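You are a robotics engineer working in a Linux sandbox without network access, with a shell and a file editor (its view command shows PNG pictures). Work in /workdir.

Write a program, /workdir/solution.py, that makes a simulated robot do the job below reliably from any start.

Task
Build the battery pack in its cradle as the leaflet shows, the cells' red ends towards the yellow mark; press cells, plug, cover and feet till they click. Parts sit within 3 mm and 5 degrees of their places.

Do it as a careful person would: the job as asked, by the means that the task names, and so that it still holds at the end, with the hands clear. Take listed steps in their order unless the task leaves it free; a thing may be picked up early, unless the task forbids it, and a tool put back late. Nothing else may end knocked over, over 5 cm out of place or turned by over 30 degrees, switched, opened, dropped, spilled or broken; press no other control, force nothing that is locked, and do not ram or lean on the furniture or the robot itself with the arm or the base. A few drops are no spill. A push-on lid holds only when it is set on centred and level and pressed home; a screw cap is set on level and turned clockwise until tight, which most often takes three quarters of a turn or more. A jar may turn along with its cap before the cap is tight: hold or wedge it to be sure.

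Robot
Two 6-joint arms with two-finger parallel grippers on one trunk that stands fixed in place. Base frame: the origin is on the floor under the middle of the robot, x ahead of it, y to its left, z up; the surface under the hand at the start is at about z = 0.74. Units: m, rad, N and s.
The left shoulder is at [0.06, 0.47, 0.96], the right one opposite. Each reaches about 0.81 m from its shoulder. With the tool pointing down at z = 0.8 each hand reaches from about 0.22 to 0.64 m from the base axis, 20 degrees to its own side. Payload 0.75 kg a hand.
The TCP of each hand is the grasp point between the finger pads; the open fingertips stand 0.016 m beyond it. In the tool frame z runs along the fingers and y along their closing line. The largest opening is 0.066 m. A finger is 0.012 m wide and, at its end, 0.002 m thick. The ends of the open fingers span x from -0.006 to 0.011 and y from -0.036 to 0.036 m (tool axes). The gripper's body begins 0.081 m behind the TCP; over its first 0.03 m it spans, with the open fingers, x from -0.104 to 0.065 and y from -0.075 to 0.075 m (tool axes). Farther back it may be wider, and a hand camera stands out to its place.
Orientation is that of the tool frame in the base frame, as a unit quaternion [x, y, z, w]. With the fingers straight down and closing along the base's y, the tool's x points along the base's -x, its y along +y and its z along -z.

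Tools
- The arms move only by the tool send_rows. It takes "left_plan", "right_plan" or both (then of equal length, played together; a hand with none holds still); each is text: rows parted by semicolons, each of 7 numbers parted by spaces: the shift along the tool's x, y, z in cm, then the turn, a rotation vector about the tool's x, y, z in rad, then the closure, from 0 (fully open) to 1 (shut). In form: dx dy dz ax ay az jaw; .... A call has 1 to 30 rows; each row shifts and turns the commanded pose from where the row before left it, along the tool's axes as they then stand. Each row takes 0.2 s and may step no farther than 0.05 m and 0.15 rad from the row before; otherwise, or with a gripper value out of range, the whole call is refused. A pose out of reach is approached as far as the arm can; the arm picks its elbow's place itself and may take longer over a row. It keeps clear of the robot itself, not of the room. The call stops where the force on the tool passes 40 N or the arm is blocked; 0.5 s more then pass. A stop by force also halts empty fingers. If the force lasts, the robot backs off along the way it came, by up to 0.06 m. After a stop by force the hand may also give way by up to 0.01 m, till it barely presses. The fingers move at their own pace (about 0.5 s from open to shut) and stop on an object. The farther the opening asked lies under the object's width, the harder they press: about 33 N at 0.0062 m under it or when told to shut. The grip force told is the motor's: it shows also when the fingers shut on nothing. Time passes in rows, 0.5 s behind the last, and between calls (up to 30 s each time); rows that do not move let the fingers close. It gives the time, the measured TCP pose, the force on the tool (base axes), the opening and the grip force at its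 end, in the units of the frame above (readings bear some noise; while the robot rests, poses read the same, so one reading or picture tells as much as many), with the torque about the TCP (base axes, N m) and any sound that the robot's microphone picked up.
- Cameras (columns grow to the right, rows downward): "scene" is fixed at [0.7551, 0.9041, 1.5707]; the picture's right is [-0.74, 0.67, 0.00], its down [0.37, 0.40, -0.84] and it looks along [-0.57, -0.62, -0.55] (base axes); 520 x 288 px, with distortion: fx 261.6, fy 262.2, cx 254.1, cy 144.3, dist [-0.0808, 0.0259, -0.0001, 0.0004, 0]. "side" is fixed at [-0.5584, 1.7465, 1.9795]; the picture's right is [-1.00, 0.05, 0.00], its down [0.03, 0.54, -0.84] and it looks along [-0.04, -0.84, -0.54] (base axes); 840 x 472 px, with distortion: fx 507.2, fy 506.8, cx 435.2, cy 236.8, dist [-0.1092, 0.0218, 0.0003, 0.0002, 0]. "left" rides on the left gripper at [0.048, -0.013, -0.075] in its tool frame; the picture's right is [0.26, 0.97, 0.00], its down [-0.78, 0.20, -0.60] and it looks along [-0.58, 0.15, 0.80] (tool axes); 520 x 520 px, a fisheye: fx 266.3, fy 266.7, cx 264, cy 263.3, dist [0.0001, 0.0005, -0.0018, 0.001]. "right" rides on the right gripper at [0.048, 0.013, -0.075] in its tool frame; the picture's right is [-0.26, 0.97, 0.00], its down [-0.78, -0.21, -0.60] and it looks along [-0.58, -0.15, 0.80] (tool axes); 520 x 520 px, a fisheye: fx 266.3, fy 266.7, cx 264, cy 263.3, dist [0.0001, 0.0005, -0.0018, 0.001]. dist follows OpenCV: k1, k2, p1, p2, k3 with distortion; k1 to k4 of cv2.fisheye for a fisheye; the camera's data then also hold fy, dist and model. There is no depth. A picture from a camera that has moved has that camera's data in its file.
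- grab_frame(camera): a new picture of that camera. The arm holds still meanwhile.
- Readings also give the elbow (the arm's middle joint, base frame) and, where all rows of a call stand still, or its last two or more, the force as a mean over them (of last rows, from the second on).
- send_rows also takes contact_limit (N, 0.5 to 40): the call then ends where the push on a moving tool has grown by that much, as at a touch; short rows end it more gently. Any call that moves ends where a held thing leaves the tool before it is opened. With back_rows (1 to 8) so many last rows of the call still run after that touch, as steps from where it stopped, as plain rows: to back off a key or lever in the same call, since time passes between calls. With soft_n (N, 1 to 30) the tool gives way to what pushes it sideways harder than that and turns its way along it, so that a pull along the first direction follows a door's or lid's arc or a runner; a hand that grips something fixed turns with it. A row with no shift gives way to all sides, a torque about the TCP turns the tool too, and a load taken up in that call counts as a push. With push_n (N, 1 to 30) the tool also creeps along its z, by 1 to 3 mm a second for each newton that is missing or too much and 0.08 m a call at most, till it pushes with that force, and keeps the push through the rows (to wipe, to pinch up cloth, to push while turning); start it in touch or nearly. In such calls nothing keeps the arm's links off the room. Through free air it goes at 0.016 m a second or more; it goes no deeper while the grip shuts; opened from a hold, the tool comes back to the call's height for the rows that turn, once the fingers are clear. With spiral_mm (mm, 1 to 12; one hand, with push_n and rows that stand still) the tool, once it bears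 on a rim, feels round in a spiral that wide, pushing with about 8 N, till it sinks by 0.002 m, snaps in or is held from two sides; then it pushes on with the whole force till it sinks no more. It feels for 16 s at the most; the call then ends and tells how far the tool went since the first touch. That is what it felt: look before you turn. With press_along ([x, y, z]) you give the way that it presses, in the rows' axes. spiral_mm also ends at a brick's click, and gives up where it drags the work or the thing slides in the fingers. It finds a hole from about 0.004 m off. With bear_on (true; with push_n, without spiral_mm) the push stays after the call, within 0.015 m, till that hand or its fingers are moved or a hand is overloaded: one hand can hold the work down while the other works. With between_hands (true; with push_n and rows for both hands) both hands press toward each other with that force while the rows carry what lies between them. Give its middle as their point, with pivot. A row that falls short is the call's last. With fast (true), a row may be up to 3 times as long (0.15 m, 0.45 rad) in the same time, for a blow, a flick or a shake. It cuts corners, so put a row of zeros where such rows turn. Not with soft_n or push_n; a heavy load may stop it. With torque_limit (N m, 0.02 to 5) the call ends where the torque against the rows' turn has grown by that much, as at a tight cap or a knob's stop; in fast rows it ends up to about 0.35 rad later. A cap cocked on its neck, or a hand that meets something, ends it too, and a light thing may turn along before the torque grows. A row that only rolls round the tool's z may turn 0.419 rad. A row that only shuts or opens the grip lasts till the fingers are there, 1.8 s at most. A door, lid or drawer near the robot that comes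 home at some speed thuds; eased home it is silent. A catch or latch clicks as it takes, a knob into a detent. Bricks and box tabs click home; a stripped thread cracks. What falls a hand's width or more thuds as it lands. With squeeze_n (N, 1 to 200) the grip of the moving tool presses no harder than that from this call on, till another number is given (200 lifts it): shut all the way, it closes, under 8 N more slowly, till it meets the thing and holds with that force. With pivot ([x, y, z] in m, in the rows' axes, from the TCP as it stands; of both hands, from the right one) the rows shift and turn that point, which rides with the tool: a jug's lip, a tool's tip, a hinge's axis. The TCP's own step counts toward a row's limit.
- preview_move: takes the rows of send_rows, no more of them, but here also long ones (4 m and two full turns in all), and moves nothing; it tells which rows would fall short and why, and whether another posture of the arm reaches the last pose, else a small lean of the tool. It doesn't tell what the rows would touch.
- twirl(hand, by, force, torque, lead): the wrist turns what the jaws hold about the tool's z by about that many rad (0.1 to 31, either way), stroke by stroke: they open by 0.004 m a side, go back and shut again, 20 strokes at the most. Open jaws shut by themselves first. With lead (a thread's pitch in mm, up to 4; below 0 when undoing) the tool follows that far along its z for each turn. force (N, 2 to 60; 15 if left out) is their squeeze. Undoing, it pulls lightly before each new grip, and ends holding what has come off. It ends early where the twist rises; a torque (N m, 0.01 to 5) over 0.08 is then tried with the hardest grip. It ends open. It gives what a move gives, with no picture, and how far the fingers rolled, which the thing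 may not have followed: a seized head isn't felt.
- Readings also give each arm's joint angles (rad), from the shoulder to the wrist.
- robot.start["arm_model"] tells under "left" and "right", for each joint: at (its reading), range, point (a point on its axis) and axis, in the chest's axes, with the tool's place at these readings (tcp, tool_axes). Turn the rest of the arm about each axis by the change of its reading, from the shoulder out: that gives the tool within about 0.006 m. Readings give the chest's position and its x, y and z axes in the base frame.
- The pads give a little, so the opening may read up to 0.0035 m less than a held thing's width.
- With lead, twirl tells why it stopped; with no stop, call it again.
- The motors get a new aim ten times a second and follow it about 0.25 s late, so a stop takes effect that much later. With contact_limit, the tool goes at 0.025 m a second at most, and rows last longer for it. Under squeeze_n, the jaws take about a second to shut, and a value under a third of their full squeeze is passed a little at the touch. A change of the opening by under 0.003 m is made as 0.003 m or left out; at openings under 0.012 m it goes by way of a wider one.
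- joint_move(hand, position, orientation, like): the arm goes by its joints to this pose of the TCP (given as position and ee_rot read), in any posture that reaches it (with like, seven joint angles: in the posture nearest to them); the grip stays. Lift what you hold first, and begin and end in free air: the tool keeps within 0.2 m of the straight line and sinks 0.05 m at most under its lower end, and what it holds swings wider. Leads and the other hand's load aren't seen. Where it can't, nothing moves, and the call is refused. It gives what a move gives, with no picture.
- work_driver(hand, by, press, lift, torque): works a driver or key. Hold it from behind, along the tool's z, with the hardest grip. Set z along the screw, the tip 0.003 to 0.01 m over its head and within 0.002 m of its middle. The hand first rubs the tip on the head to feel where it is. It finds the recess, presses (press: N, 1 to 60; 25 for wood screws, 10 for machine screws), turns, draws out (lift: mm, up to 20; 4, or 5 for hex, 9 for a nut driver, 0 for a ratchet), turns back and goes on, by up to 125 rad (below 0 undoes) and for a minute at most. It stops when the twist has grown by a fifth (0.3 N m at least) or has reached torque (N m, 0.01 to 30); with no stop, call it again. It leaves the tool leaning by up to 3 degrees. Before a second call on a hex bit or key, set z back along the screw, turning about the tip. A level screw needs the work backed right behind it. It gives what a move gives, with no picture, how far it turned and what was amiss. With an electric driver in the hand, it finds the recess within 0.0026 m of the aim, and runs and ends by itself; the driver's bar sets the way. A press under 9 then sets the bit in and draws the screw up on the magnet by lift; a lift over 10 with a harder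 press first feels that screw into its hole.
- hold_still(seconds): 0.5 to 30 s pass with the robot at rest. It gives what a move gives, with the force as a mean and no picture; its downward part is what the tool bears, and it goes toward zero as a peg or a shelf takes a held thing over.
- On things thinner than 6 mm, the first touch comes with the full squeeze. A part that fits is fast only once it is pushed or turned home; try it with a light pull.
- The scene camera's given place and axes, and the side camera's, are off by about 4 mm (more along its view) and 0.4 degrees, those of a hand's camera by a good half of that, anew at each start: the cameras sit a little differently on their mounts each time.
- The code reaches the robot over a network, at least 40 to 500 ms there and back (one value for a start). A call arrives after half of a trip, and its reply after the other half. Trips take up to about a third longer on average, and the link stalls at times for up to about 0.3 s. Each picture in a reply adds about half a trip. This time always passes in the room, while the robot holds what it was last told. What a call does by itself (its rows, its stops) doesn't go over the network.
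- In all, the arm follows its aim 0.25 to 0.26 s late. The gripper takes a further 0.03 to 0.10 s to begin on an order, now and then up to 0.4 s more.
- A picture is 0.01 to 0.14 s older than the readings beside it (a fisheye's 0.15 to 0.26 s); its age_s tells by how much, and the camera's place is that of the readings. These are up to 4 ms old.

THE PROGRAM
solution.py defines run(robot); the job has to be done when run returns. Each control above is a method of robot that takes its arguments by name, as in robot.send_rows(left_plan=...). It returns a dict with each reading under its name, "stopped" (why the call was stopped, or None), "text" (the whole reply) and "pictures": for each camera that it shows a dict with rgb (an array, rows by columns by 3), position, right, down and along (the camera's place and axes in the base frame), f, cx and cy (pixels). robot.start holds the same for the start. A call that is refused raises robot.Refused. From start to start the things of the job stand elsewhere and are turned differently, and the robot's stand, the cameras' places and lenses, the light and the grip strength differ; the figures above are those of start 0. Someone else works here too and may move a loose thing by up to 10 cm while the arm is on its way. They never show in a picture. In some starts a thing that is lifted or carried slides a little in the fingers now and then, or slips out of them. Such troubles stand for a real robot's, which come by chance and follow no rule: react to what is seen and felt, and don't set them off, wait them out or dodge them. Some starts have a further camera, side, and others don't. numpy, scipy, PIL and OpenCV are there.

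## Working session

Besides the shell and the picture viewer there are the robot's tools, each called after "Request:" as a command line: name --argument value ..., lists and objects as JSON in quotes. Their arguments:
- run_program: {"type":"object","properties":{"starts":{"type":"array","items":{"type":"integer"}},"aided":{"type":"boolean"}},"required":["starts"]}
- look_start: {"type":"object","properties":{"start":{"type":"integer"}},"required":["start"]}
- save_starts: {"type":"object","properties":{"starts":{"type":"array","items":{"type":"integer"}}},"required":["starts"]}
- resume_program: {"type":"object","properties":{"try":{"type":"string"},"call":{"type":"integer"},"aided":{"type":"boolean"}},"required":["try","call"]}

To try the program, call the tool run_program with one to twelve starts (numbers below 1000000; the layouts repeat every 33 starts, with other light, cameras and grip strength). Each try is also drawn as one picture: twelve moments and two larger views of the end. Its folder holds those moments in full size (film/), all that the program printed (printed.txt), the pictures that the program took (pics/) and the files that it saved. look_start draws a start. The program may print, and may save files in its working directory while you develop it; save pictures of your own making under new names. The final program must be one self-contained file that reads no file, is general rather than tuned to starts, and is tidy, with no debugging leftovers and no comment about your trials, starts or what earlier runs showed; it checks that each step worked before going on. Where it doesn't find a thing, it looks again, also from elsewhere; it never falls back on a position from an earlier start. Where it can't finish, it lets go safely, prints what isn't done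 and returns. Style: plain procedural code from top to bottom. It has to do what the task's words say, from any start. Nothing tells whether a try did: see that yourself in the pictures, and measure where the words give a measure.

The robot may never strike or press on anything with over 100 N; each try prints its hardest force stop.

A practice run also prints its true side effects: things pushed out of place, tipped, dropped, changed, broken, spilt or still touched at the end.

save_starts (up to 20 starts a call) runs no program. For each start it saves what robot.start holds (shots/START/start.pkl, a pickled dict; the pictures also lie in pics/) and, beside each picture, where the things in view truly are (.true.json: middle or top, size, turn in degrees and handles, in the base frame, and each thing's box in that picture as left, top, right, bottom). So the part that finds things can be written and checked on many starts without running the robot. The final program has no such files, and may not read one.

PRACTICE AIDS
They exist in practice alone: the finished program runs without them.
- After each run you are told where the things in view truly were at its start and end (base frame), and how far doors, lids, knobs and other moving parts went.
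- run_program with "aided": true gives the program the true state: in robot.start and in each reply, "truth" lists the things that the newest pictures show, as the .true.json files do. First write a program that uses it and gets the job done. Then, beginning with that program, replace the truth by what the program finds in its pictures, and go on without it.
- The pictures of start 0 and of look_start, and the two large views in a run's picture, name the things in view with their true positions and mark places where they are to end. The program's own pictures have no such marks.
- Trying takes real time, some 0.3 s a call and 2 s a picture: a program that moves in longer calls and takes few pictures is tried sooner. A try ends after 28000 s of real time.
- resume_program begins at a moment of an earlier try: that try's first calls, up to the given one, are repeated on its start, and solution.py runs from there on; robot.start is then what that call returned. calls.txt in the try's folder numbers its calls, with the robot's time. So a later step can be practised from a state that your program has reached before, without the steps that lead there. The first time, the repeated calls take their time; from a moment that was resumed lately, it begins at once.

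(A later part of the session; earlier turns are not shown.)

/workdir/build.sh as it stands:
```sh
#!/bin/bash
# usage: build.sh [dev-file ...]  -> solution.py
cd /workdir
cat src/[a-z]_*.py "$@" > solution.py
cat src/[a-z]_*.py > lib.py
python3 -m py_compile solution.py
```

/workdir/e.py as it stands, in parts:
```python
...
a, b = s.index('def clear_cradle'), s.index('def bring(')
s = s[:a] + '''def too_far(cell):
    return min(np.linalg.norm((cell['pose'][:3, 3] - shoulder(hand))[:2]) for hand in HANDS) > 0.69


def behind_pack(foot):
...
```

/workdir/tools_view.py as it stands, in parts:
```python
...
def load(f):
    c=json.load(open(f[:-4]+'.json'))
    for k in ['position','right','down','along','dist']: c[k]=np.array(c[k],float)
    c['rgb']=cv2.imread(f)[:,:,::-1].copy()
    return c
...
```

```bash
cd /workdir; ./build.sh; cp -r src bak/src_051; cp solution.py bak/solution_051.py; md5sum solution.py; wc -l solution.py; awk 'length>120' solution.py | wc -l; python3 - <<'E'
import ast, re
s = open('/workdir/solution.py').read(); t = ast.parse(s)
names = [n.name for n in t.body if isinstance(n, ast.FunctionDef)]
for n in t.body:
    if isinstance(n, ast.Assign):
        names += [x.id for tg in n.targets for x in ast.walk(tg) if isinstance(x, ast.Name)]
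print('unused', [n for n in names if len(re.findall(r'\b' + n + r'\b', s)) < 2])
print('dups', {n for n in names if names.count(n) > 1})
print([l for l in s.split('\n') if re.search(r'\bopen\(|pickle|truth|print\(|import |trial|debug', l)])
E
sed -n 1,25p solution.py
```

```text
bbf8cafa09248f6f6cac40f0d857f918  solution.py
2176 solution.py
0
unused []
dups set()
['import cv2', 'import numpy as np', 'from scipy.spatial.transform import Rotation', "        print('Nothing is done: the cradle was not found.')", "        print('Not done:', ', '.join(undone) + '.')"]
"""Builds the battery pack: shell, six cells, board, plug, cover and two feet, in the leaflet's order.

The arms calibrate themselves on the cradle. Every part is then found in the hand cameras, measured
again in the fingers, brought over its seat, pressed home and checked in a last picture.
Poses are 4 x 4 matrices; lengths are in metres unless a name or comment says otherwise.
"""
import cv2
import numpy as np
from scipy.spatial.transform import Rotation

HANDS = ('left', 'right')
SIDE = {'left': 1, 'right': -1}
OTHER = {'left': 'right', 'right': 'left'}
MM = 0.001
DEG = np.pi / 180
TABLE = 0.74
WIDEST = 0.066

S = {}  # everything that the program knows; filled by run()


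# ---------------------------------------------------------------- poses

def rx(a):
    return np.array([[1, 0, 0], [0, np.cos(a), -np.sin(a)], [0, np.sin(a), np.cos(a)]])
```

Request:
run_program --starts '[271,272,273,274,275,276,278,279,280,281]'

```text
start 271: the program ran to its end; ended at 1012 s after 482 calls; force stops 0; side effects: none; picture: runs/051_start271/film.png
truly, at the start (base frame, m): battery shell middle [0.432, 0.21, 0.747], turned 1.0 degrees; protection board middle [0.373, -0.046, 0.753], turned -96.0 degrees; battery cell middle [0.523, -0.009, 0.755], turned -120.0 degrees; battery cell middle [0.487, -0.305, 0.749], turned -24.0 degrees; battery cell middle [0.363, 0.135, 0.749], turned 32.0 degrees; battery cell middle [0.454, -0.019, 0.755], turned -108.0 degrees; battery cell middle [0.44, 0.082, 0.753], turned -175.0 degrees; battery cell middle [0.501, -0.107, 0.755], turned 120.0 degrees; plug block middle [0.587, -0.357, 0.748], turned 153.0 degrees; battery cover middle [0.387, -0.236, 0.75], turned -2.0 degrees; rubber foot middle [0.344, -0.328, 0.746], turned -101.0 degrees; rubber foot middle [0.413, -0.352, 0.746], turned -160.0 degrees; cell holder middle [0.334, -0.042, 0.745], turned -96.0 degrees; laptop drive middle [0.492, 0.325, 0.795], turned -125.0 degrees; drive holder middle [0.492, 0.325, 0.753], turned -125.0 degrees; dusty fan middle [0.447, -0.52, 0.746], turned -78.0 degrees
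truly, at the end (base frame, m): battery shell middle [0.492, -0.05, 0.753], turned -90.0 degrees; protection board middle [0.491, -0.041, 0.758], turned -90.0 degrees; battery cell middle [0.477, 0.029, 0.759], turned -90.0 degrees; battery cell middle [0.477, -0.041, 0.758], turned -90.0 degrees; battery cell middle [0.506, 0.029, 0.759], turned -90.0 degrees; battery cell middle [0.506, -0.041, 0.758], turned -90.0 degrees; battery cell middle [0.477, -0.111, 0.759], turned -90.0 degrees; battery cell middle [0.506, -0.111, 0.759], turned -90.0 degrees; plug block middle [0.492, -0.161, 0.759], turned -90.0 degrees; battery cover middle [0.492, -0.041, 0.763], turned 90.0 degrees; rubber foot middle [0.491, -0.119, 0.777], turned 90.0 degrees; rubber foot middle [0.492, 0.037, 0.777], turned 90.0 degrees; dusty fan middle [0.447, -0.52, 0.746], turned -78.0 degrees; green network lead middle [0.465, 0.465, 0.743]; laptop drive middle [0.492, 0.325, 0.795], turned -125.0 degrees; drive holder middle [0.492, 0.325, 0.753], turned -125.0 degrees

start 272: the program ran to its end; ended at 1119 s after 548 calls; force stops 0; side effects: none; picture: runs/051_start272/film.png
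truly, at the start (base frame, m): battery shell middle [0.466, 0.287, 0.747], turned 161.0 degrees; protection board middle [0.383, 0.06, 0.753], turned -93.0 degrees; battery cell middle [0.428, 0.018, 0.749], turned 110.0 degrees; battery cell middle [0.327, -0.195, 0.749], turned -167.0 degrees; battery cell middle [0.444, 0.102, 0.754], turned 168.0 degrees; battery cell middle [0.51, -0.031, 0.755], turned -91.0 degrees; battery cell middle [0.516, 0.131, 0.755], turned 108.0 degrees; battery cell middle [0.56, 0.048, 0.749], turned -129.0 degrees; plug block middle [0.569, -0.029, 0.748], turned 33.0 degrees; battery cover middle [0.434, -0.12, 0.75], turned -3.0 degrees; rubber foot middle [0.538, -0.275, 0.746], turned 140.0 degrees; rubber foot middle [0.55, -0.192, 0.746], turned 32.0 degrees; laptop drive middle [0.492, 0.425, 0.795], turned -125.0 degrees; cell holder middle [0.344, 0.062, 0.745], turned -93.0 degrees; drive holder middle [0.492, 0.425, 0.753], turned -125.0 degrees; green plug middle [0.542, 0.519, 0.746], turned -90.0 degrees
truly, at the end (base frame, m): battery shell middle [0.493, 0.05, 0.753], turned -90.0 degrees; protection board middle [0.492, 0.06, 0.758], turned -90.0 degrees; battery cell middle [0.507, 0.059, 0.758], turned -90.0 degrees; battery cell middle [0.507, -0.011, 0.758], turned -90.0 degrees; battery cell middle [0.478, 0.129, 0.759], turned -91.0 degrees; battery cell middle [0.478, -0.011, 0.758], turned -90.0 degrees; battery cell middle [0.507, 0.129, 0.758], turned -90.0 degrees; battery cell middle [0.478, 0.059, 0.758], turned -91.0 degrees; plug block middle [0.493, -0.06, 0.759], turned -90.0 degrees; battery cover middle [0.493, 0.059, 0.763], turned 90.0 degrees; rubber foot middle [0.493, -0.019, 0.777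], turned -91.0 degrees; rubber foot middle [0.493, 0.137, 0.777], turned -91.0 degrees; laptop drive middle [0.492, 0.425, 0.795], turned -125.0 degrees; dusty fan middle [0.447, -0.42, 0.746], turned -78.0 degrees; thumb nut middle [0.49, -0.548, 0.781], turned -90.0 degrees; drive holder middle [0.492, 0.425, 0.753], turned -125.0 degrees

start 273: the program ran to its end; ended at 988 s after 496 calls; force stops 0; side effects: none; picture: runs/051_start273/film.png
truly, at the start (base frame, m): battery shell middle [0.393, 0.338, 0.747], turned -12.0 degrees; protection board middle [0.312, 0.112, 0.753], turned -92.0 degrees; battery cell middle [0.526, 0.181, 0.749], turned 77.0 degrees; battery cell middle [0.397, 0.137, 0.754], turned -156.0 degrees; battery cell middle [0.352, 0.085, 0.749], turned 50.0 degrees; battery cell middle [0.399, 0.245, 0.749], turned 9.0 degrees; battery cell middle [0.323, -0.226, 0.749], turned 78.0 degrees; battery cell middle [0.545, -0.023, 0.749], turned 54.0 degrees; plug block middle [0.475, -0.194, 0.748], turned -79.0 degrees; battery cover middle [0.359, -0.124, 0.75], turned -6.0 degrees; rubber foot middle [0.364, 0.0, 0.746], turned 2.0 degrees; rubber foot middle [0.568, 0.079, 0.746], turned -66.0 degrees; cell holder middle [0.273, 0.114, 0.745], turned -92.0 degrees; dusty fan middle [0.397, -0.37, 0.746], turned -78.0 degrees; laptop drive middle [0.442, 0.475, 0.795], turned -125.0 degrees; leaflet middle [0.714, 0.072, 0.873], turned -91.0 degrees
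truly, at the end (base frame, m): battery shell middle [0.442, 0.1, 0.753], turned -90.0 degrees; protection board middle [0.442, 0.108, 0.758], turned 90.0 degrees; battery cell middle [0.457, 0.179, 0.758], turned -90.0 degrees; battery cell middle [0.457, 0.109, 0.758], turned -91.0 degrees; battery cell middle [0.428, 0.109, 0.759], turned -91.0 degrees; battery cell middle [0.457, 0.039, 0.758], turned -91.0 degrees; battery cell middle [0.428, 0.039, 0.758], turned -90.0 degrees; battery cell middle [0.428, 0.179, 0.758], turned -90.0 degrees; plug block middle [0.442, -0.011, 0.759], turned -91.0 degrees; battery cover middle [0.442, 0.109, 0.763], turned -90.0 degrees; rubber foot middle [0.443, 0.187, 0.777], turned -90.0 degrees; rubber foot middle [0.442, 0.031, 0.777], turned -89.0 degrees; laptop drive middle [0.442, 0.475, 0.795], turned -125.0 degrees; thumb nut middle [0.44, -0.498, 0.781], turned -90.0 degrees; dusty fan middle [0.397, -0.37, 0.746], turned -78.0 degrees; clamp bar middle [0.44, -0.528, 0.777], turned -90.0 degrees

start 274: the program ran to its end; ended at 737 s after 471 calls; force stops 0; side effects: none; picture: runs/051_start274/film.png
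truly, at the start (base frame, m): battery shell middle [0.43, 0.274, 0.747], turned -12.0 degrees; protection board middle [0.346, 0.05, 0.753], turned -89.0 degrees; battery cell middle [0.342, 0.167, 0.753], turned 94.0 degrees; battery cell middle [0.298, 0.109, 0.753], turned 1.0 degrees; battery cell middle [0.376, -0.192, 0.749], turned -134.0 degrees; battery cell middle [0.447, 0.08, 0.755], turned 157.0 degrees; battery cell middle [0.533, -0.014, 0.749], turned -120.0 degrees; battery cell middle [0.446, -0.034, 0.755], turned 102.0 degrees; plug block middle [0.326, -0.119, 0.748], turned 124.0 degrees; battery cover middle [0.478, -0.299, 0.75], turned 13.0 degrees; rubber foot middle [0.47, -0.115, 0.746], turned 91.0 degrees; rubber foot middle [0.241, -0.133, 0.746], turned -55.0 degrees; cell holder middle [0.307, 0.049, 0.745], turned -89.0 degrees; dusty fan middle [0.397, -0.42, 0.746], turned -78.0 degrees; laptop drive middle [0.442, 0.425, 0.795], turned -125.0 degrees; drive holder middle [0.442, 0.425, 0.753], turned -125.0 degrees
truly, at the end (base frame, m): battery shell middle [0.441, 0.05, 0.753], turned -90.0 degrees; protection board middle [0.441, 0.059, 0.758], turned 90.0 degrees; battery cell middle [0.427, 0.059, 0.758], turned -91.0 degrees; battery cell middle [0.456, 0.059, 0.758], turned -91.0 degrees; battery cell middle [0.427, -0.011, 0.758], turned -90.0 degrees; battery cell middle [0.456, 0.129, 0.759], turned -91.0 degrees; battery cell middle [0.427, 0.129, 0.758], turned -90.0 degrees; battery cell middle [0.456, -0.011, 0.758], turned -90.0 degrees; plug block middle [0.441, -0.061, 0.759], turned -90.0 degrees; battery cover middle [0.441, 0.059, 0.763], turned -90.0 degrees; rubber foot middle [0.442, -0.019, 0.777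], turned 91.0 degrees; rubber foot middle [0.441, 0.137, 0.777], turned -89.0 degrees; laptop drive middle [0.442, 0.425, 0.795], turned -125.0 degrees; dusty fan middle [0.397, -0.42, 0.746], turned -78.0 degrees; thumb nut middle [0.44, -0.548, 0.781], turned -90.0 degrees; drive holder middle [0.442, 0.425, 0.753], turned -125.0 degrees

start 275: the program ran to its end; ended at 1005 s after 605 calls; force stops 0; side effects: none; picture: runs/051_start275/film.png
truly, at the start (base frame, m): battery shell middle [0.556, 0.183, 0.747], turned 12.0 degrees; protection board middle [0.426, -0.045, 0.753], turned -98.0 degrees; battery cell middle [0.606, -0.032, 0.752], turned -10.0 degrees; battery cell middle [0.538, -0.012, 0.755], turned 78.0 degrees; battery cell middle [0.516, -0.085, 0.755], turned 166.0 degrees; battery cell middle [0.478, 0.057, 0.749], turned -122.0 degrees; battery cell middle [0.407, -0.162, 0.753], turned -62.0 degrees; battery cell middle [0.44, -0.391, 0.749], turned -160.0 degrees; plug block middle [0.634, -0.187, 0.748], turned 176.0 degrees; battery cover middle [0.441, -0.278, 0.75], turned 9.0 degrees; rubber foot middle [0.544, -0.369, 0.746], turned -36.0 degrees; rubber foot middle [0.33, -0.361, 0.746], turned -121.0 degrees; cell holder middle [0.387, -0.039, 0.745], turned -98.0 degrees; dusty fan middle [0.497, -0.52, 0.746], turned -78.0 degrees; laptop drive middle [0.542, 0.325, 0.795], turned -125.0 degrees; thumb nut middle [0.54, -0.648, 0.781], turned -90.0 degrees
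truly, at the end (base frame, m): battery shell middle [0.542, -0.051, 0.753], turned -90.0 degrees; protection board middle [0.542, -0.042, 0.758], turned -90.0 degrees; battery cell middle [0.528, 0.028, 0.758], turned -90.0 degrees; battery cell middle [0.557, -0.112, 0.758], turned -90.0 degrees; battery cell middle [0.557, -0.042, 0.758], turned -90.0 degrees; battery cell middle [0.557, 0.028, 0.758], turned -90.0 degrees; battery cell middle [0.527, -0.042, 0.758], turned -90.0 degrees; battery cell middle [0.528, -0.112, 0.758], turned -90.0 degrees; plug block middle [0.542, -0.161, 0.759], turned -90.0 degrees; battery cover middle [0.542, -0.042, 0.763], turned -90.0 degrees; rubber foot middle [0.543, 0.036, 0.777], turned -90.0 degrees; rubber foot middle [0.542, -0.12, 0.777], turned 90.0 degrees; dusty fan middle [0.497, -0.52, 0.746], turned -78.0 degrees; green network lead middle [0.516, 0.465, 0.743]; laptop drive middle [0.542, 0.325, 0.795], turned -125.0 degrees; drive holder middle [0.542, 0.325, 0.753], turned -125.0 degrees

start 276: the program ran to its end; ended at 1023 s after 513 calls; force stops 0; side effects: none; picture: runs/051_start276/film.png
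truly, at the start (base frame, m): battery shell middle [0.398, 0.204, 0.747], turned 9.0 degrees; protection board middle [0.352, -0.016, 0.753], turned -97.0 degrees; battery cell middle [0.517, -0.012, 0.749], turned -165.0 degrees; battery cell middle [0.314, 0.113, 0.753], turned 52.0 degrees; battery cell middle [0.291, -0.109, 0.753], turned -131.0 degrees; battery cell middle [0.512, -0.075, 0.752], turned -12.0 degrees; battery cell middle [0.541, 0.036, 0.749], turned -111.0 degrees; battery cell middle [0.393, -0.003, 0.749], turned 90.0 degrees; plug block middle [0.536, -0.163, 0.748], turned 31.0 degrees; battery cover middle [0.388, -0.232, 0.75], turned 16.0 degrees; rubber foot middle [0.313, -0.362, 0.746], turned -55.0 degrees; rubber foot middle [0.44, -0.327, 0.746], turned -166.0 degrees; cell holder middle [0.313, -0.011, 0.745], turned -97.0 degrees; laptop drive middle [0.442, 0.375, 0.795], turned -125.0 degrees; drive holder middle [0.442, 0.375, 0.753], turned -125.0 degrees
truly, at the end (base frame, m): battery shell middle [0.442, 0.0, 0.753], turned -90.0 degrees; battery cell middle [0.428, 0.009, 0.758], turned -89.0 degrees; battery cell middle [0.457, 0.009, 0.758], turned -90.0 degrees; battery cell middle [0.457, -0.061, 0.758], turned -89.0 degrees; battery cell middle [0.427, 0.079, 0.758], turned -90.0 degrees; plug block middle [0.443, -0.11, 0.759], turned -90.0 degrees; battery cover middle [0.442, 0.009, 0.763], turned -90.0 degrees; rubber foot middle [0.442, -0.069, 0.777], turned 90.0 degrees; rubber foot middle [0.442, 0.087, 0.777], turned 90.0 degrees; laptop drive middle [0.442, 0.375, 0.795], turned -125.0 degrees; dusty fan middle [0.397, -0.47, 0.746], turned -78.0 degrees; green network lead middle [0.416, 0.515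, 0.743]; drive holder middle [0.442, 0.375, 0.753], turned -125.0 degrees; thumb nut middle [0.44, -0.598, 0.781], turned -90.0 degrees; green plug middle [0.492, 0.469, 0.746], turned -90.0 degrees; clamp bar middle [0.44, -0.628, 0.777], turned -90.0 degrees

start 278: the program ran to its end; ended at 860 s after 528 calls; force stops 0; side effects: none; picture: runs/051_start278/film.png
truly, at the start (base frame, m): battery shell middle [0.464, 0.21, 0.747], turned -166.0 degrees; protection board middle [0.38, -0.026, 0.753], turned -95.0 degrees; battery cell middle [0.538, -0.046, 0.754], turned -31.0 degrees; battery cell middle [0.448, -0.033, 0.754], turned 3.0 degrees; battery cell middle [0.577, 0.09, 0.749], turned 92.0 degrees; battery cell middle [0.455, -0.192, 0.749], turned -74.0 degrees; battery cell middle [0.431, -0.116, 0.752], turned 145.0 degrees; battery cell middle [0.294, -0.148, 0.752], turned 119.0 degrees; plug block middle [0.358, -0.369, 0.748], turned 124.0 degrees; battery cover middle [0.643, -0.289, 0.75], turned -91.0 degrees; rubber foot middle [0.398, -0.264, 0.746], turned 92.0 degrees; rubber foot middle [0.561, -0.118, 0.746], turned 35.0 degrees; cell holder middle [0.342, -0.022, 0.745], turned -95.0 degrees; laptop drive middle [0.492, 0.375, 0.795], turned -125.0 degrees; dusty fan middle [0.447, -0.47, 0.746], turned -78.0 degrees; drive holder middle [0.492, 0.375, 0.753], turned -125.0 degrees
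truly, at the end (base frame, m): battery shell middle [0.492, 0.0, 0.753], turned -90.0 degrees; protection board middle [0.493, 0.009, 0.758], turned -90.0 degrees; battery cell middle [0.507, 0.009, 0.759], turned -89.0 degrees; battery cell middle [0.507, 0.079, 0.758], turned -90.0 degrees; battery cell middle [0.478, 0.009, 0.758], turned -90.0 degrees; battery cell middle [0.507, -0.061, 0.758], turned -89.0 degrees; battery cell middle [0.478, 0.079, 0.758], turned -90.0 degrees; plug block middle [0.493, -0.11, 0.759], turned -90.0 degrees; battery cover middle [0.492, 0.009, 0.763], turned -90.0 degrees; rubber foot middle [0.492, -0.069, 0.777], turned -90.0 degrees; rubber foot middle [0.492, 0.087, 0.777], turned -90.0 degrees; laptop drive middle [0.492, 0.375, 0.795], turned -125.0 degrees; dusty fan middle [0.447, -0.47, 0.746], turned -78.0 degrees; green network lead middle [0.465, 0.515, 0.743]; drive holder middle [0.492, 0.375, 0.753], turned -125.0 degrees; thumb nut middle [0.49, -0.598, 0.781], turned -90.0 degrees

start 279: the program ran to its end; ended at 958 s after 564 calls; force stops 0; side effects: none; picture: runs/051_start279/film.png
truly, at the start (base frame, m): battery shell middle [0.447, 0.198, 0.747], turned 0.0 degrees; protection board middle [0.375, -0.078, 0.753], turned -86.0 degrees; battery cell middle [0.563, 0.03, 0.752], turned 24.0 degrees; battery cell middle [0.325, 0.117, 0.749], turned 29.0 degrees; battery cell middle [0.421, -0.164, 0.749], turned -58.0 degrees; battery cell middle [0.507, -0.054, 0.755], turned -110.0 degrees; battery cell middle [0.399, -0.007, 0.749], turned -114.0 degrees; battery cell middle [0.489, -0.341, 0.749], turned 41.0 degrees; plug block middle [0.628, -0.313, 0.748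], turned 78.0 degrees; battery cover middle [0.437, -0.255, 0.75], turned 2.0 degrees; rubber foot middle [0.388, -0.364, 0.746], turned -90.0 degrees; rubber foot middle [0.596, -0.104, 0.746], turned -161.0 degrees; cell holder middle [0.336, -0.08, 0.745], turned -86.0 degrees; laptop drive middle [0.492, 0.325, 0.795], turned -125.0 degrees; drive holder middle [0.492, 0.325, 0.753], turned -125.0 degrees; leaflet middle [0.736, 0.0, 0.873], turned -90.0 degrees
truly, at the end (base frame, m): battery shell middle [0.491, -0.05, 0.753], turned -90.0 degrees; protection board middle [0.492, -0.041, 0.758], turned -90.0 degrees; battery cell middle [0.477, 0.029, 0.758], turned -91.0 degrees; battery cell middle [0.506, 0.029, 0.758], turned -90.0 degrees; battery cell middle [0.506, -0.111, 0.758], turned -90.0 degrees; battery cell middle [0.506, -0.041, 0.759], turned -90.0 degrees; battery cell middle [0.477, -0.111, 0.759], turned -90.0 degrees; battery cell middle [0.477, -0.041, 0.758], turned -90.0 degrees; plug block middle [0.491, -0.16, 0.759], turned -90.0 degrees; battery cover middle [0.491, -0.041, 0.763], turned -90.0 degrees; rubber foot middle [0.491, -0.119, 0.777], turned 90.0 degrees; rubber foot middle [0.491, 0.037, 0.777], turned 90.0 degrees; dusty fan middle [0.447, -0.52, 0.746], turned -78.0 degrees; green network lead middle [0.466, 0.465, 0.743]; laptop drive middle [0.492, 0.325, 0.795], turned -125.0 degrees; drive holder middle [0.492, 0.325, 0.753], turned -125.0 degrees

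start 280: the program ran to its end; ended at 923 s after 503 calls; force stops 1, the hardest at 40 N; side effects: none; picture: runs/051_start280/film.png
truly, at the start (base frame, m): battery shell middle [0.439, 0.205, 0.747], turned 1.0 degrees; protection board middle [0.36, -0.005, 0.753], turned -85.0 degrees; battery cell middle [0.567, 0.075, 0.749], turned 111.0 degrees; battery cell middle [0.32, 0.268, 0.749], turned 13.0 degrees; battery cell middle [0.437, -0.084, 0.753], turned -163.0 degrees; battery cell middle [0.303, 0.103, 0.753], turned -98.0 degrees; battery cell middle [0.275, -0.212, 0.749], turned -90.0 degrees; battery cell middle [0.553, -0.081, 0.752], turned -36.0 degrees; plug block middle [0.507, -0.324, 0.748], turned -87.0 degrees; battery cover middle [0.457, -0.237, 0.75], turned 5.0 degrees; rubber foot middle [0.424, -0.306, 0.746], turned -143.0 degrees; rubber foot middle [0.557, -0.142, 0.746], turned 170.0 degrees; laptop drive middle [0.492, 0.375, 0.795], turned -125.0 degrees; cell holder middle [0.321, -0.008, 0.745], turned -85.0 degrees; drive holder middle [0.492, 0.375, 0.753], turned -125.0 degrees; leaflet middle [0.73, 0.111, 0.873], turned -99.0 degrees
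truly, at the end (base frame, m): battery shell middle [0.492, 0.0, 0.753], turned -90.0 degrees; protection board middle [0.492, 0.01, 0.758], turned -90.0 degrees; battery cell middle [0.477, 0.079, 0.758], turned -90.0 degrees; battery cell middle [0.506, 0.009, 0.759], turned -90.0 degrees; battery cell middle [0.506, -0.061, 0.758], turned -90.0 degrees; battery cell middle [0.506, 0.079, 0.758], turned -90.0 degrees; battery cell middle [0.477, -0.061, 0.758], turned -89.0 degrees; battery cell middle [0.477, 0.009, 0.758], turned -90.0 degrees; plug block middle [0.491, -0.11, 0.759], turned -90.0 degrees; battery cover middle [0.492, 0.009, 0.763], turned -90.0 degrees; rubber foot middle [0.492, -0.069, 0.777], turned 90.0 degrees; rubber foot middle [0.492, 0.087, 0.777], turned -90.0 degrees; dusty fan middle [0.447, -0.47, 0.746], turned -78.0 degrees; laptop drive middle [0.492, 0.375, 0.795], turned -125.0 degrees; green network lead middle [0.466, 0.515, 0.743]; drive holder middle [0.492, 0.375, 0.753], turned -125.0 degrees

start 281: the program ran to its end; ended at 898 s after 512 calls; force stops 1, the hardest at 40 N; side effects: none; picture: runs/051_start281/film.png
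truly, at the start (base frame, m): battery shell middle [0.424, 0.266, 0.747], turned 23.0 degrees; protection board middle [0.378, 0.011, 0.753], turned -79.0 degrees; battery cell middle [0.487, -0.04, 0.755], turned 149.0 degrees; battery cell middle [0.323, -0.022, 0.753], turned -177.0 degrees; battery cell middle [0.398, -0.173, 0.749], turned -178.0 degrees; battery cell middle [0.582, 0.138, 0.749], turned 124.0 degrees; battery cell middle [0.408, 0.102, 0.749], turned 80.0 degrees; battery cell middle [0.559, -0.142, 0.749], turned 7.0 degrees; plug block middle [0.325, -0.161, 0.748], turned -180.0 degrees; battery cover middle [0.605, -0.26, 0.75], turned -36.0 degrees; rubber foot middle [0.334, -0.307, 0.746], turned -146.0 degrees; cell holder middle [0.34, 0.004, 0.745], turned -79.0 degrees; laptop drive middle [0.492, 0.425, 0.795], turned -125.0 degrees; drive holder middle [0.492, 0.425, 0.753], turned -125.0 degrees; leaflet middle [0.734, 0.097, 0.873], turned -89.0 degrees; dusty fan middle [0.447, -0.42, 0.746], turned -78.0 degrees
truly, at the end (base frame, m): battery shell middle [0.492, 0.051, 0.753], turned -90.0 degrees; protection board middle [0.491, 0.06, 0.758], turned -90.0 degrees; battery cell middle [0.477, -0.01, 0.758], turned -90.0 degrees; battery cell middle [0.506, 0.13, 0.758], turned -90.0 degrees; battery cell middle [0.506, -0.01, 0.758], turned -89.0 degrees; battery cell middle [0.477, 0.13, 0.759], turned -91.0 degrees; battery cell middle [0.506, 0.06, 0.758], turned -90.0 degrees; battery cell middle [0.477, 0.06, 0.758], turned -90.0 degrees; plug block middle [0.492, -0.06, 0.759], turned -90.0 degrees; battery cover middle [0.492, 0.06, 0.763], turned 90.0 degrees; rubber foot middle [0.492, -0.018, 0.777], turned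 90.0 degrees; rubber foot middle [0.492, 0.138, 0.777], turned 90.0 degrees; laptop drive middle [0.492, 0.425, 0.795], turned -125.0 degrees; dusty fan middle [0.447, -0.42, 0.746], turned -78.0 degrees; thumb nut middle [0.49, -0.548, 0.781], turned -90.0 degrees; drive holder middle [0.492, 0.425, 0.753], turned -125.0 degrees
```

```bash
cd /workdir; md5sum solution.py; cat topen.py | head -30; timeout 250 python3 topen.py 051; ls runs/051_start276; cat runs/051_*/printed.txt | head; cut -d' ' -f4- runs/051_start280/calls.txt | sort | uniq -c
```

```text
bbf8cafa09248f6f6cac40f0d857f918  solution.py
import sys, glob, cv2, numpy as np
tiles = []
for d in sorted(glob.glob(f'runs/{sys.argv[1]}_start*')):
    fs = sorted(glob.glob(d + '/pics/*_left.png') + glob.glob(d + '/pics/*_right.png'))
    area = []
    for f in fs:
        im = cv2.imread(f).astype(np.float32) + 4
        b, g, r = np.moveaxis(np.log(im), -1, 0)
        m = np.uint8((g - r > 0.35) & (g - b > 0.2) & (g > np.log(70)))
        area.append(m.sum())
    area = np.array(area)
    big = np.where(area > 0.45 * area.max())[0]
    i = big[-1]
    im = cv2.imread(fs[i])[:440, 40:480]
    cv2.putText(im, d.split('start')[1] + ' ' + fs[i].split('/')[-1][:3], (5, 22), 0, 0.7, (255, 255, 255), 2)
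    tiles.append(cv2.resize(im, (400, 400), interpolation=cv2.INTER_AREA))
while len(tiles) % 4: tiles.append(0 * tiles[0])
cv2.imwrite('v/open.png', np.vstack([np.hstack(tiles[i:i + 4]) for i in range(0, len(tiles), 4)]))
calls.txt
film
film.png
pics
printed.txt
solution.py
    134 grab_frame
      3 joint_move
    366 send_rows
```

View /workdir/v/open.png

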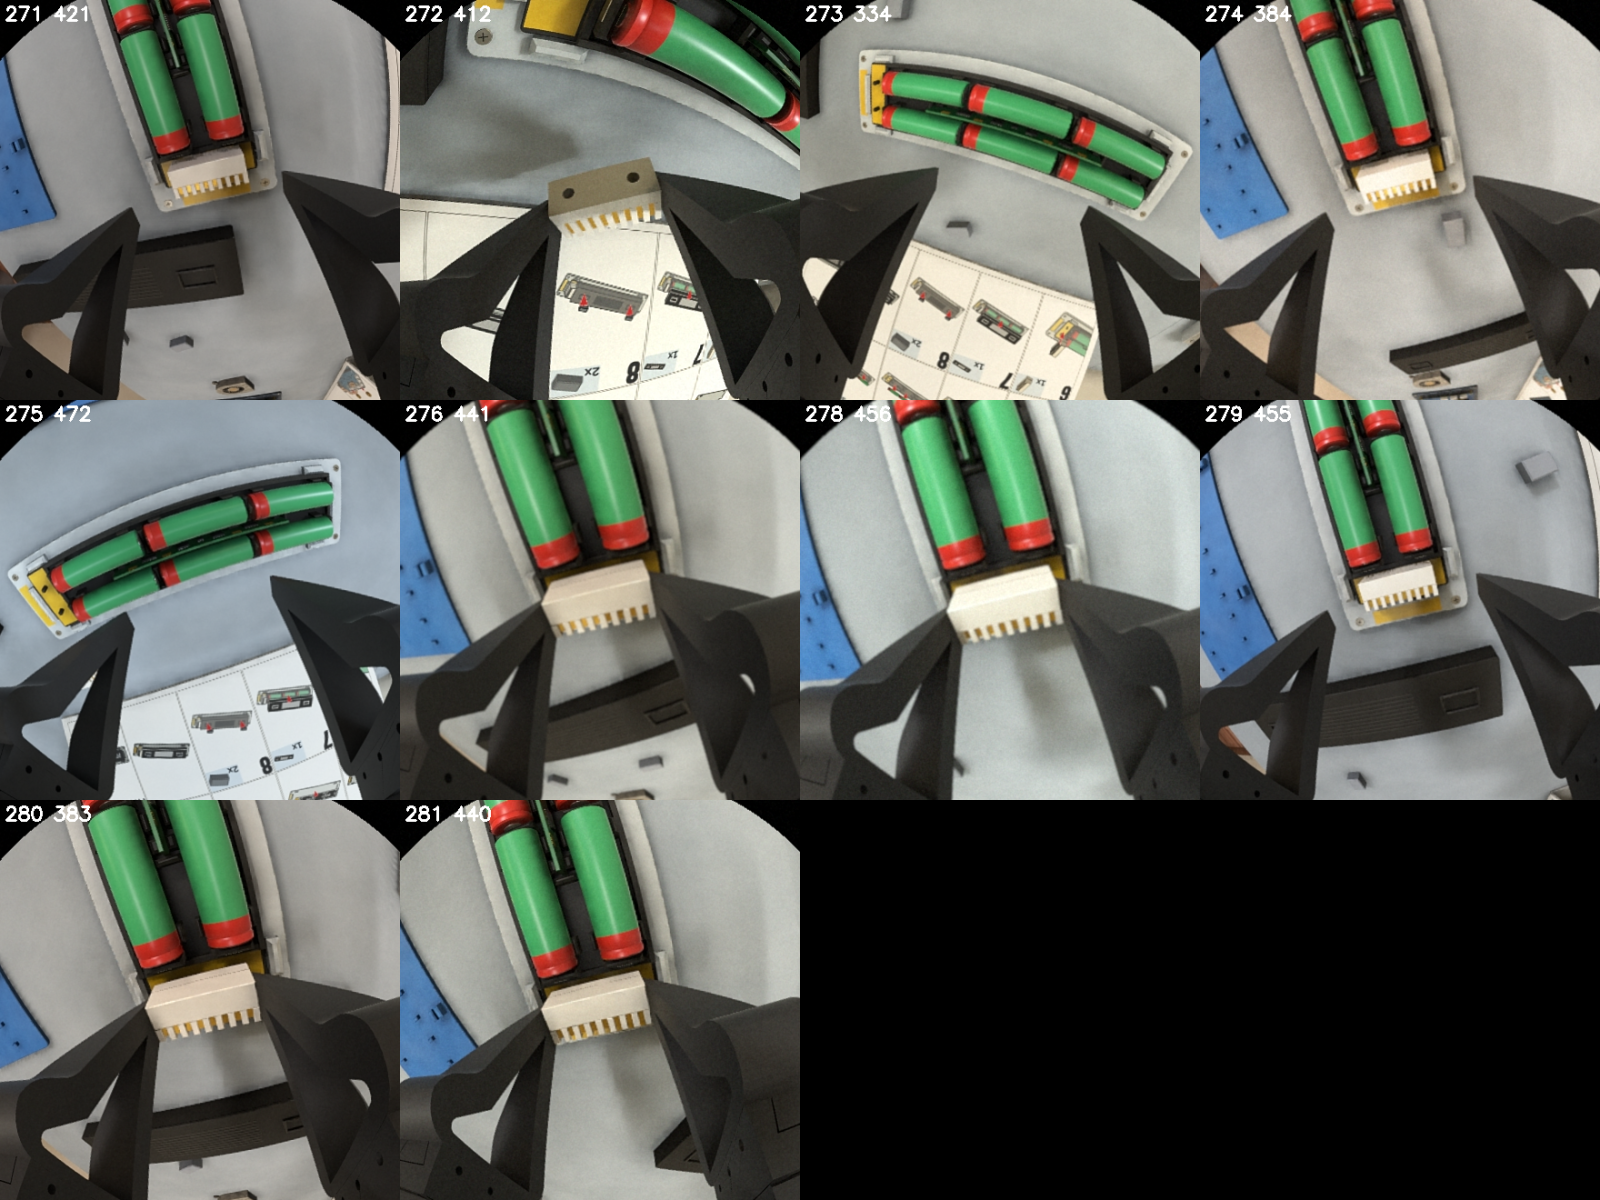

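```bash
cd /workdir; cat > tfull.py <<'E'
import glob, cv2, numpy as np
rows = []
for k in (276, 278):
    fs = sorted(glob.glob(f'runs/051_start{k}/pics/*_left.png') + glob.glob(f'runs/051_start{k}/pics/*_right.png'))
    c = []
    for f in fs:
        im = cv2.imread(f).astype(np.float32) + 4
        b, g, r = np.moveaxis(np.log(im), -1, 0)
        m = cv2.morphologyEx(np.uint8((g - r > 0.35) & (g - b > 0.2) & (g > np.log(70))), cv2.MORPH_OPEN, np.ones((5, 5)))
        n, _, st, _ = cv2.connectedComponentsWithStats(m)
        if (st[1:, 4] > 450).sum() >= 6: c.append(f)
    print(k, [f.split('/')[-1] for f in c])
    t = []
    for f in (c[-2:] + c[-1:])[:2]:
        im = cv2.resize(cv2.imread(f)[20:320], None, fx=1.8, fy=1.8, interpolation=cv2.INTER_CUBIC)
        im = (255 * (im / 255.0) ** 0.75).astype(np.uint8)
        cv2.putText(im, f'{k} ' + f.split('/')[-1], (5, 22), 0, 0.7, (255, 255, 255), 2); t.append(im)
    rows.append(np.hstack(t))
cv2.imwrite('v/a.png', np.vstack(rows))
E
timeout 200 python3 tfull.py; ls runs/051_start275/film; python3 -c "
import json,glob
print(json.load(open(sorted(glob.glob('runs/051_start275/pics/*.json'))[20])).keys())"
```

```text
276 ['039_left.png', '042_left.png', '265_right.png', '289_right.png', '301_right.png', '361_left.png', '365_right.png']
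278 ['034_right.png', '319_right.png', '366_left.png', '368_left.png', '378_left.png', '380_left.png', '404_left.png', '407_right.png']
00_0s.png
01_47s.png
02_75s.png
03_141s.png
04_176s.png
05_229s.png
06_303s.png
07_380s.png
08_476s.png
09_658s.png
10_815s.png
11_1005s.png
dict_keys(['position', 'right', 'down', 'along', 'f', 'cx', 'cy', 'fy', 'dist', 'model', 'age_s'])
```

View /workdir/v/a.png

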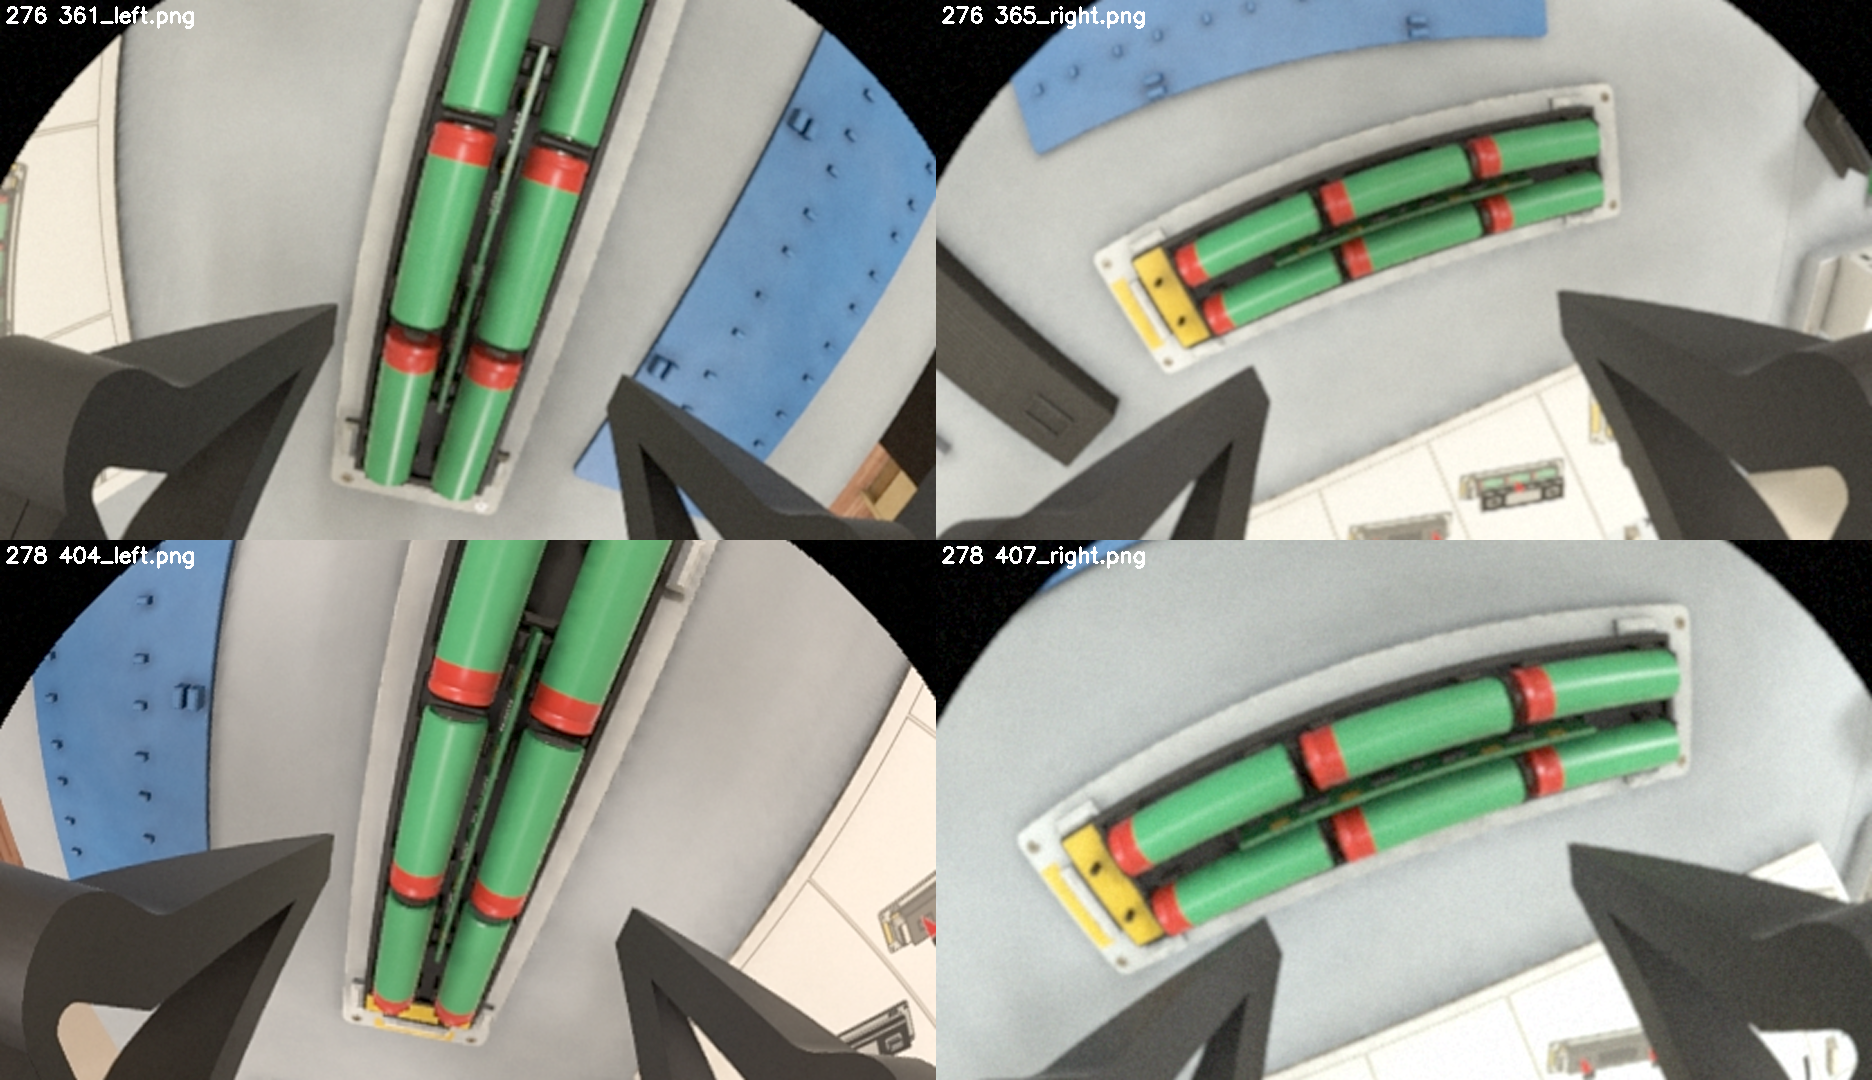

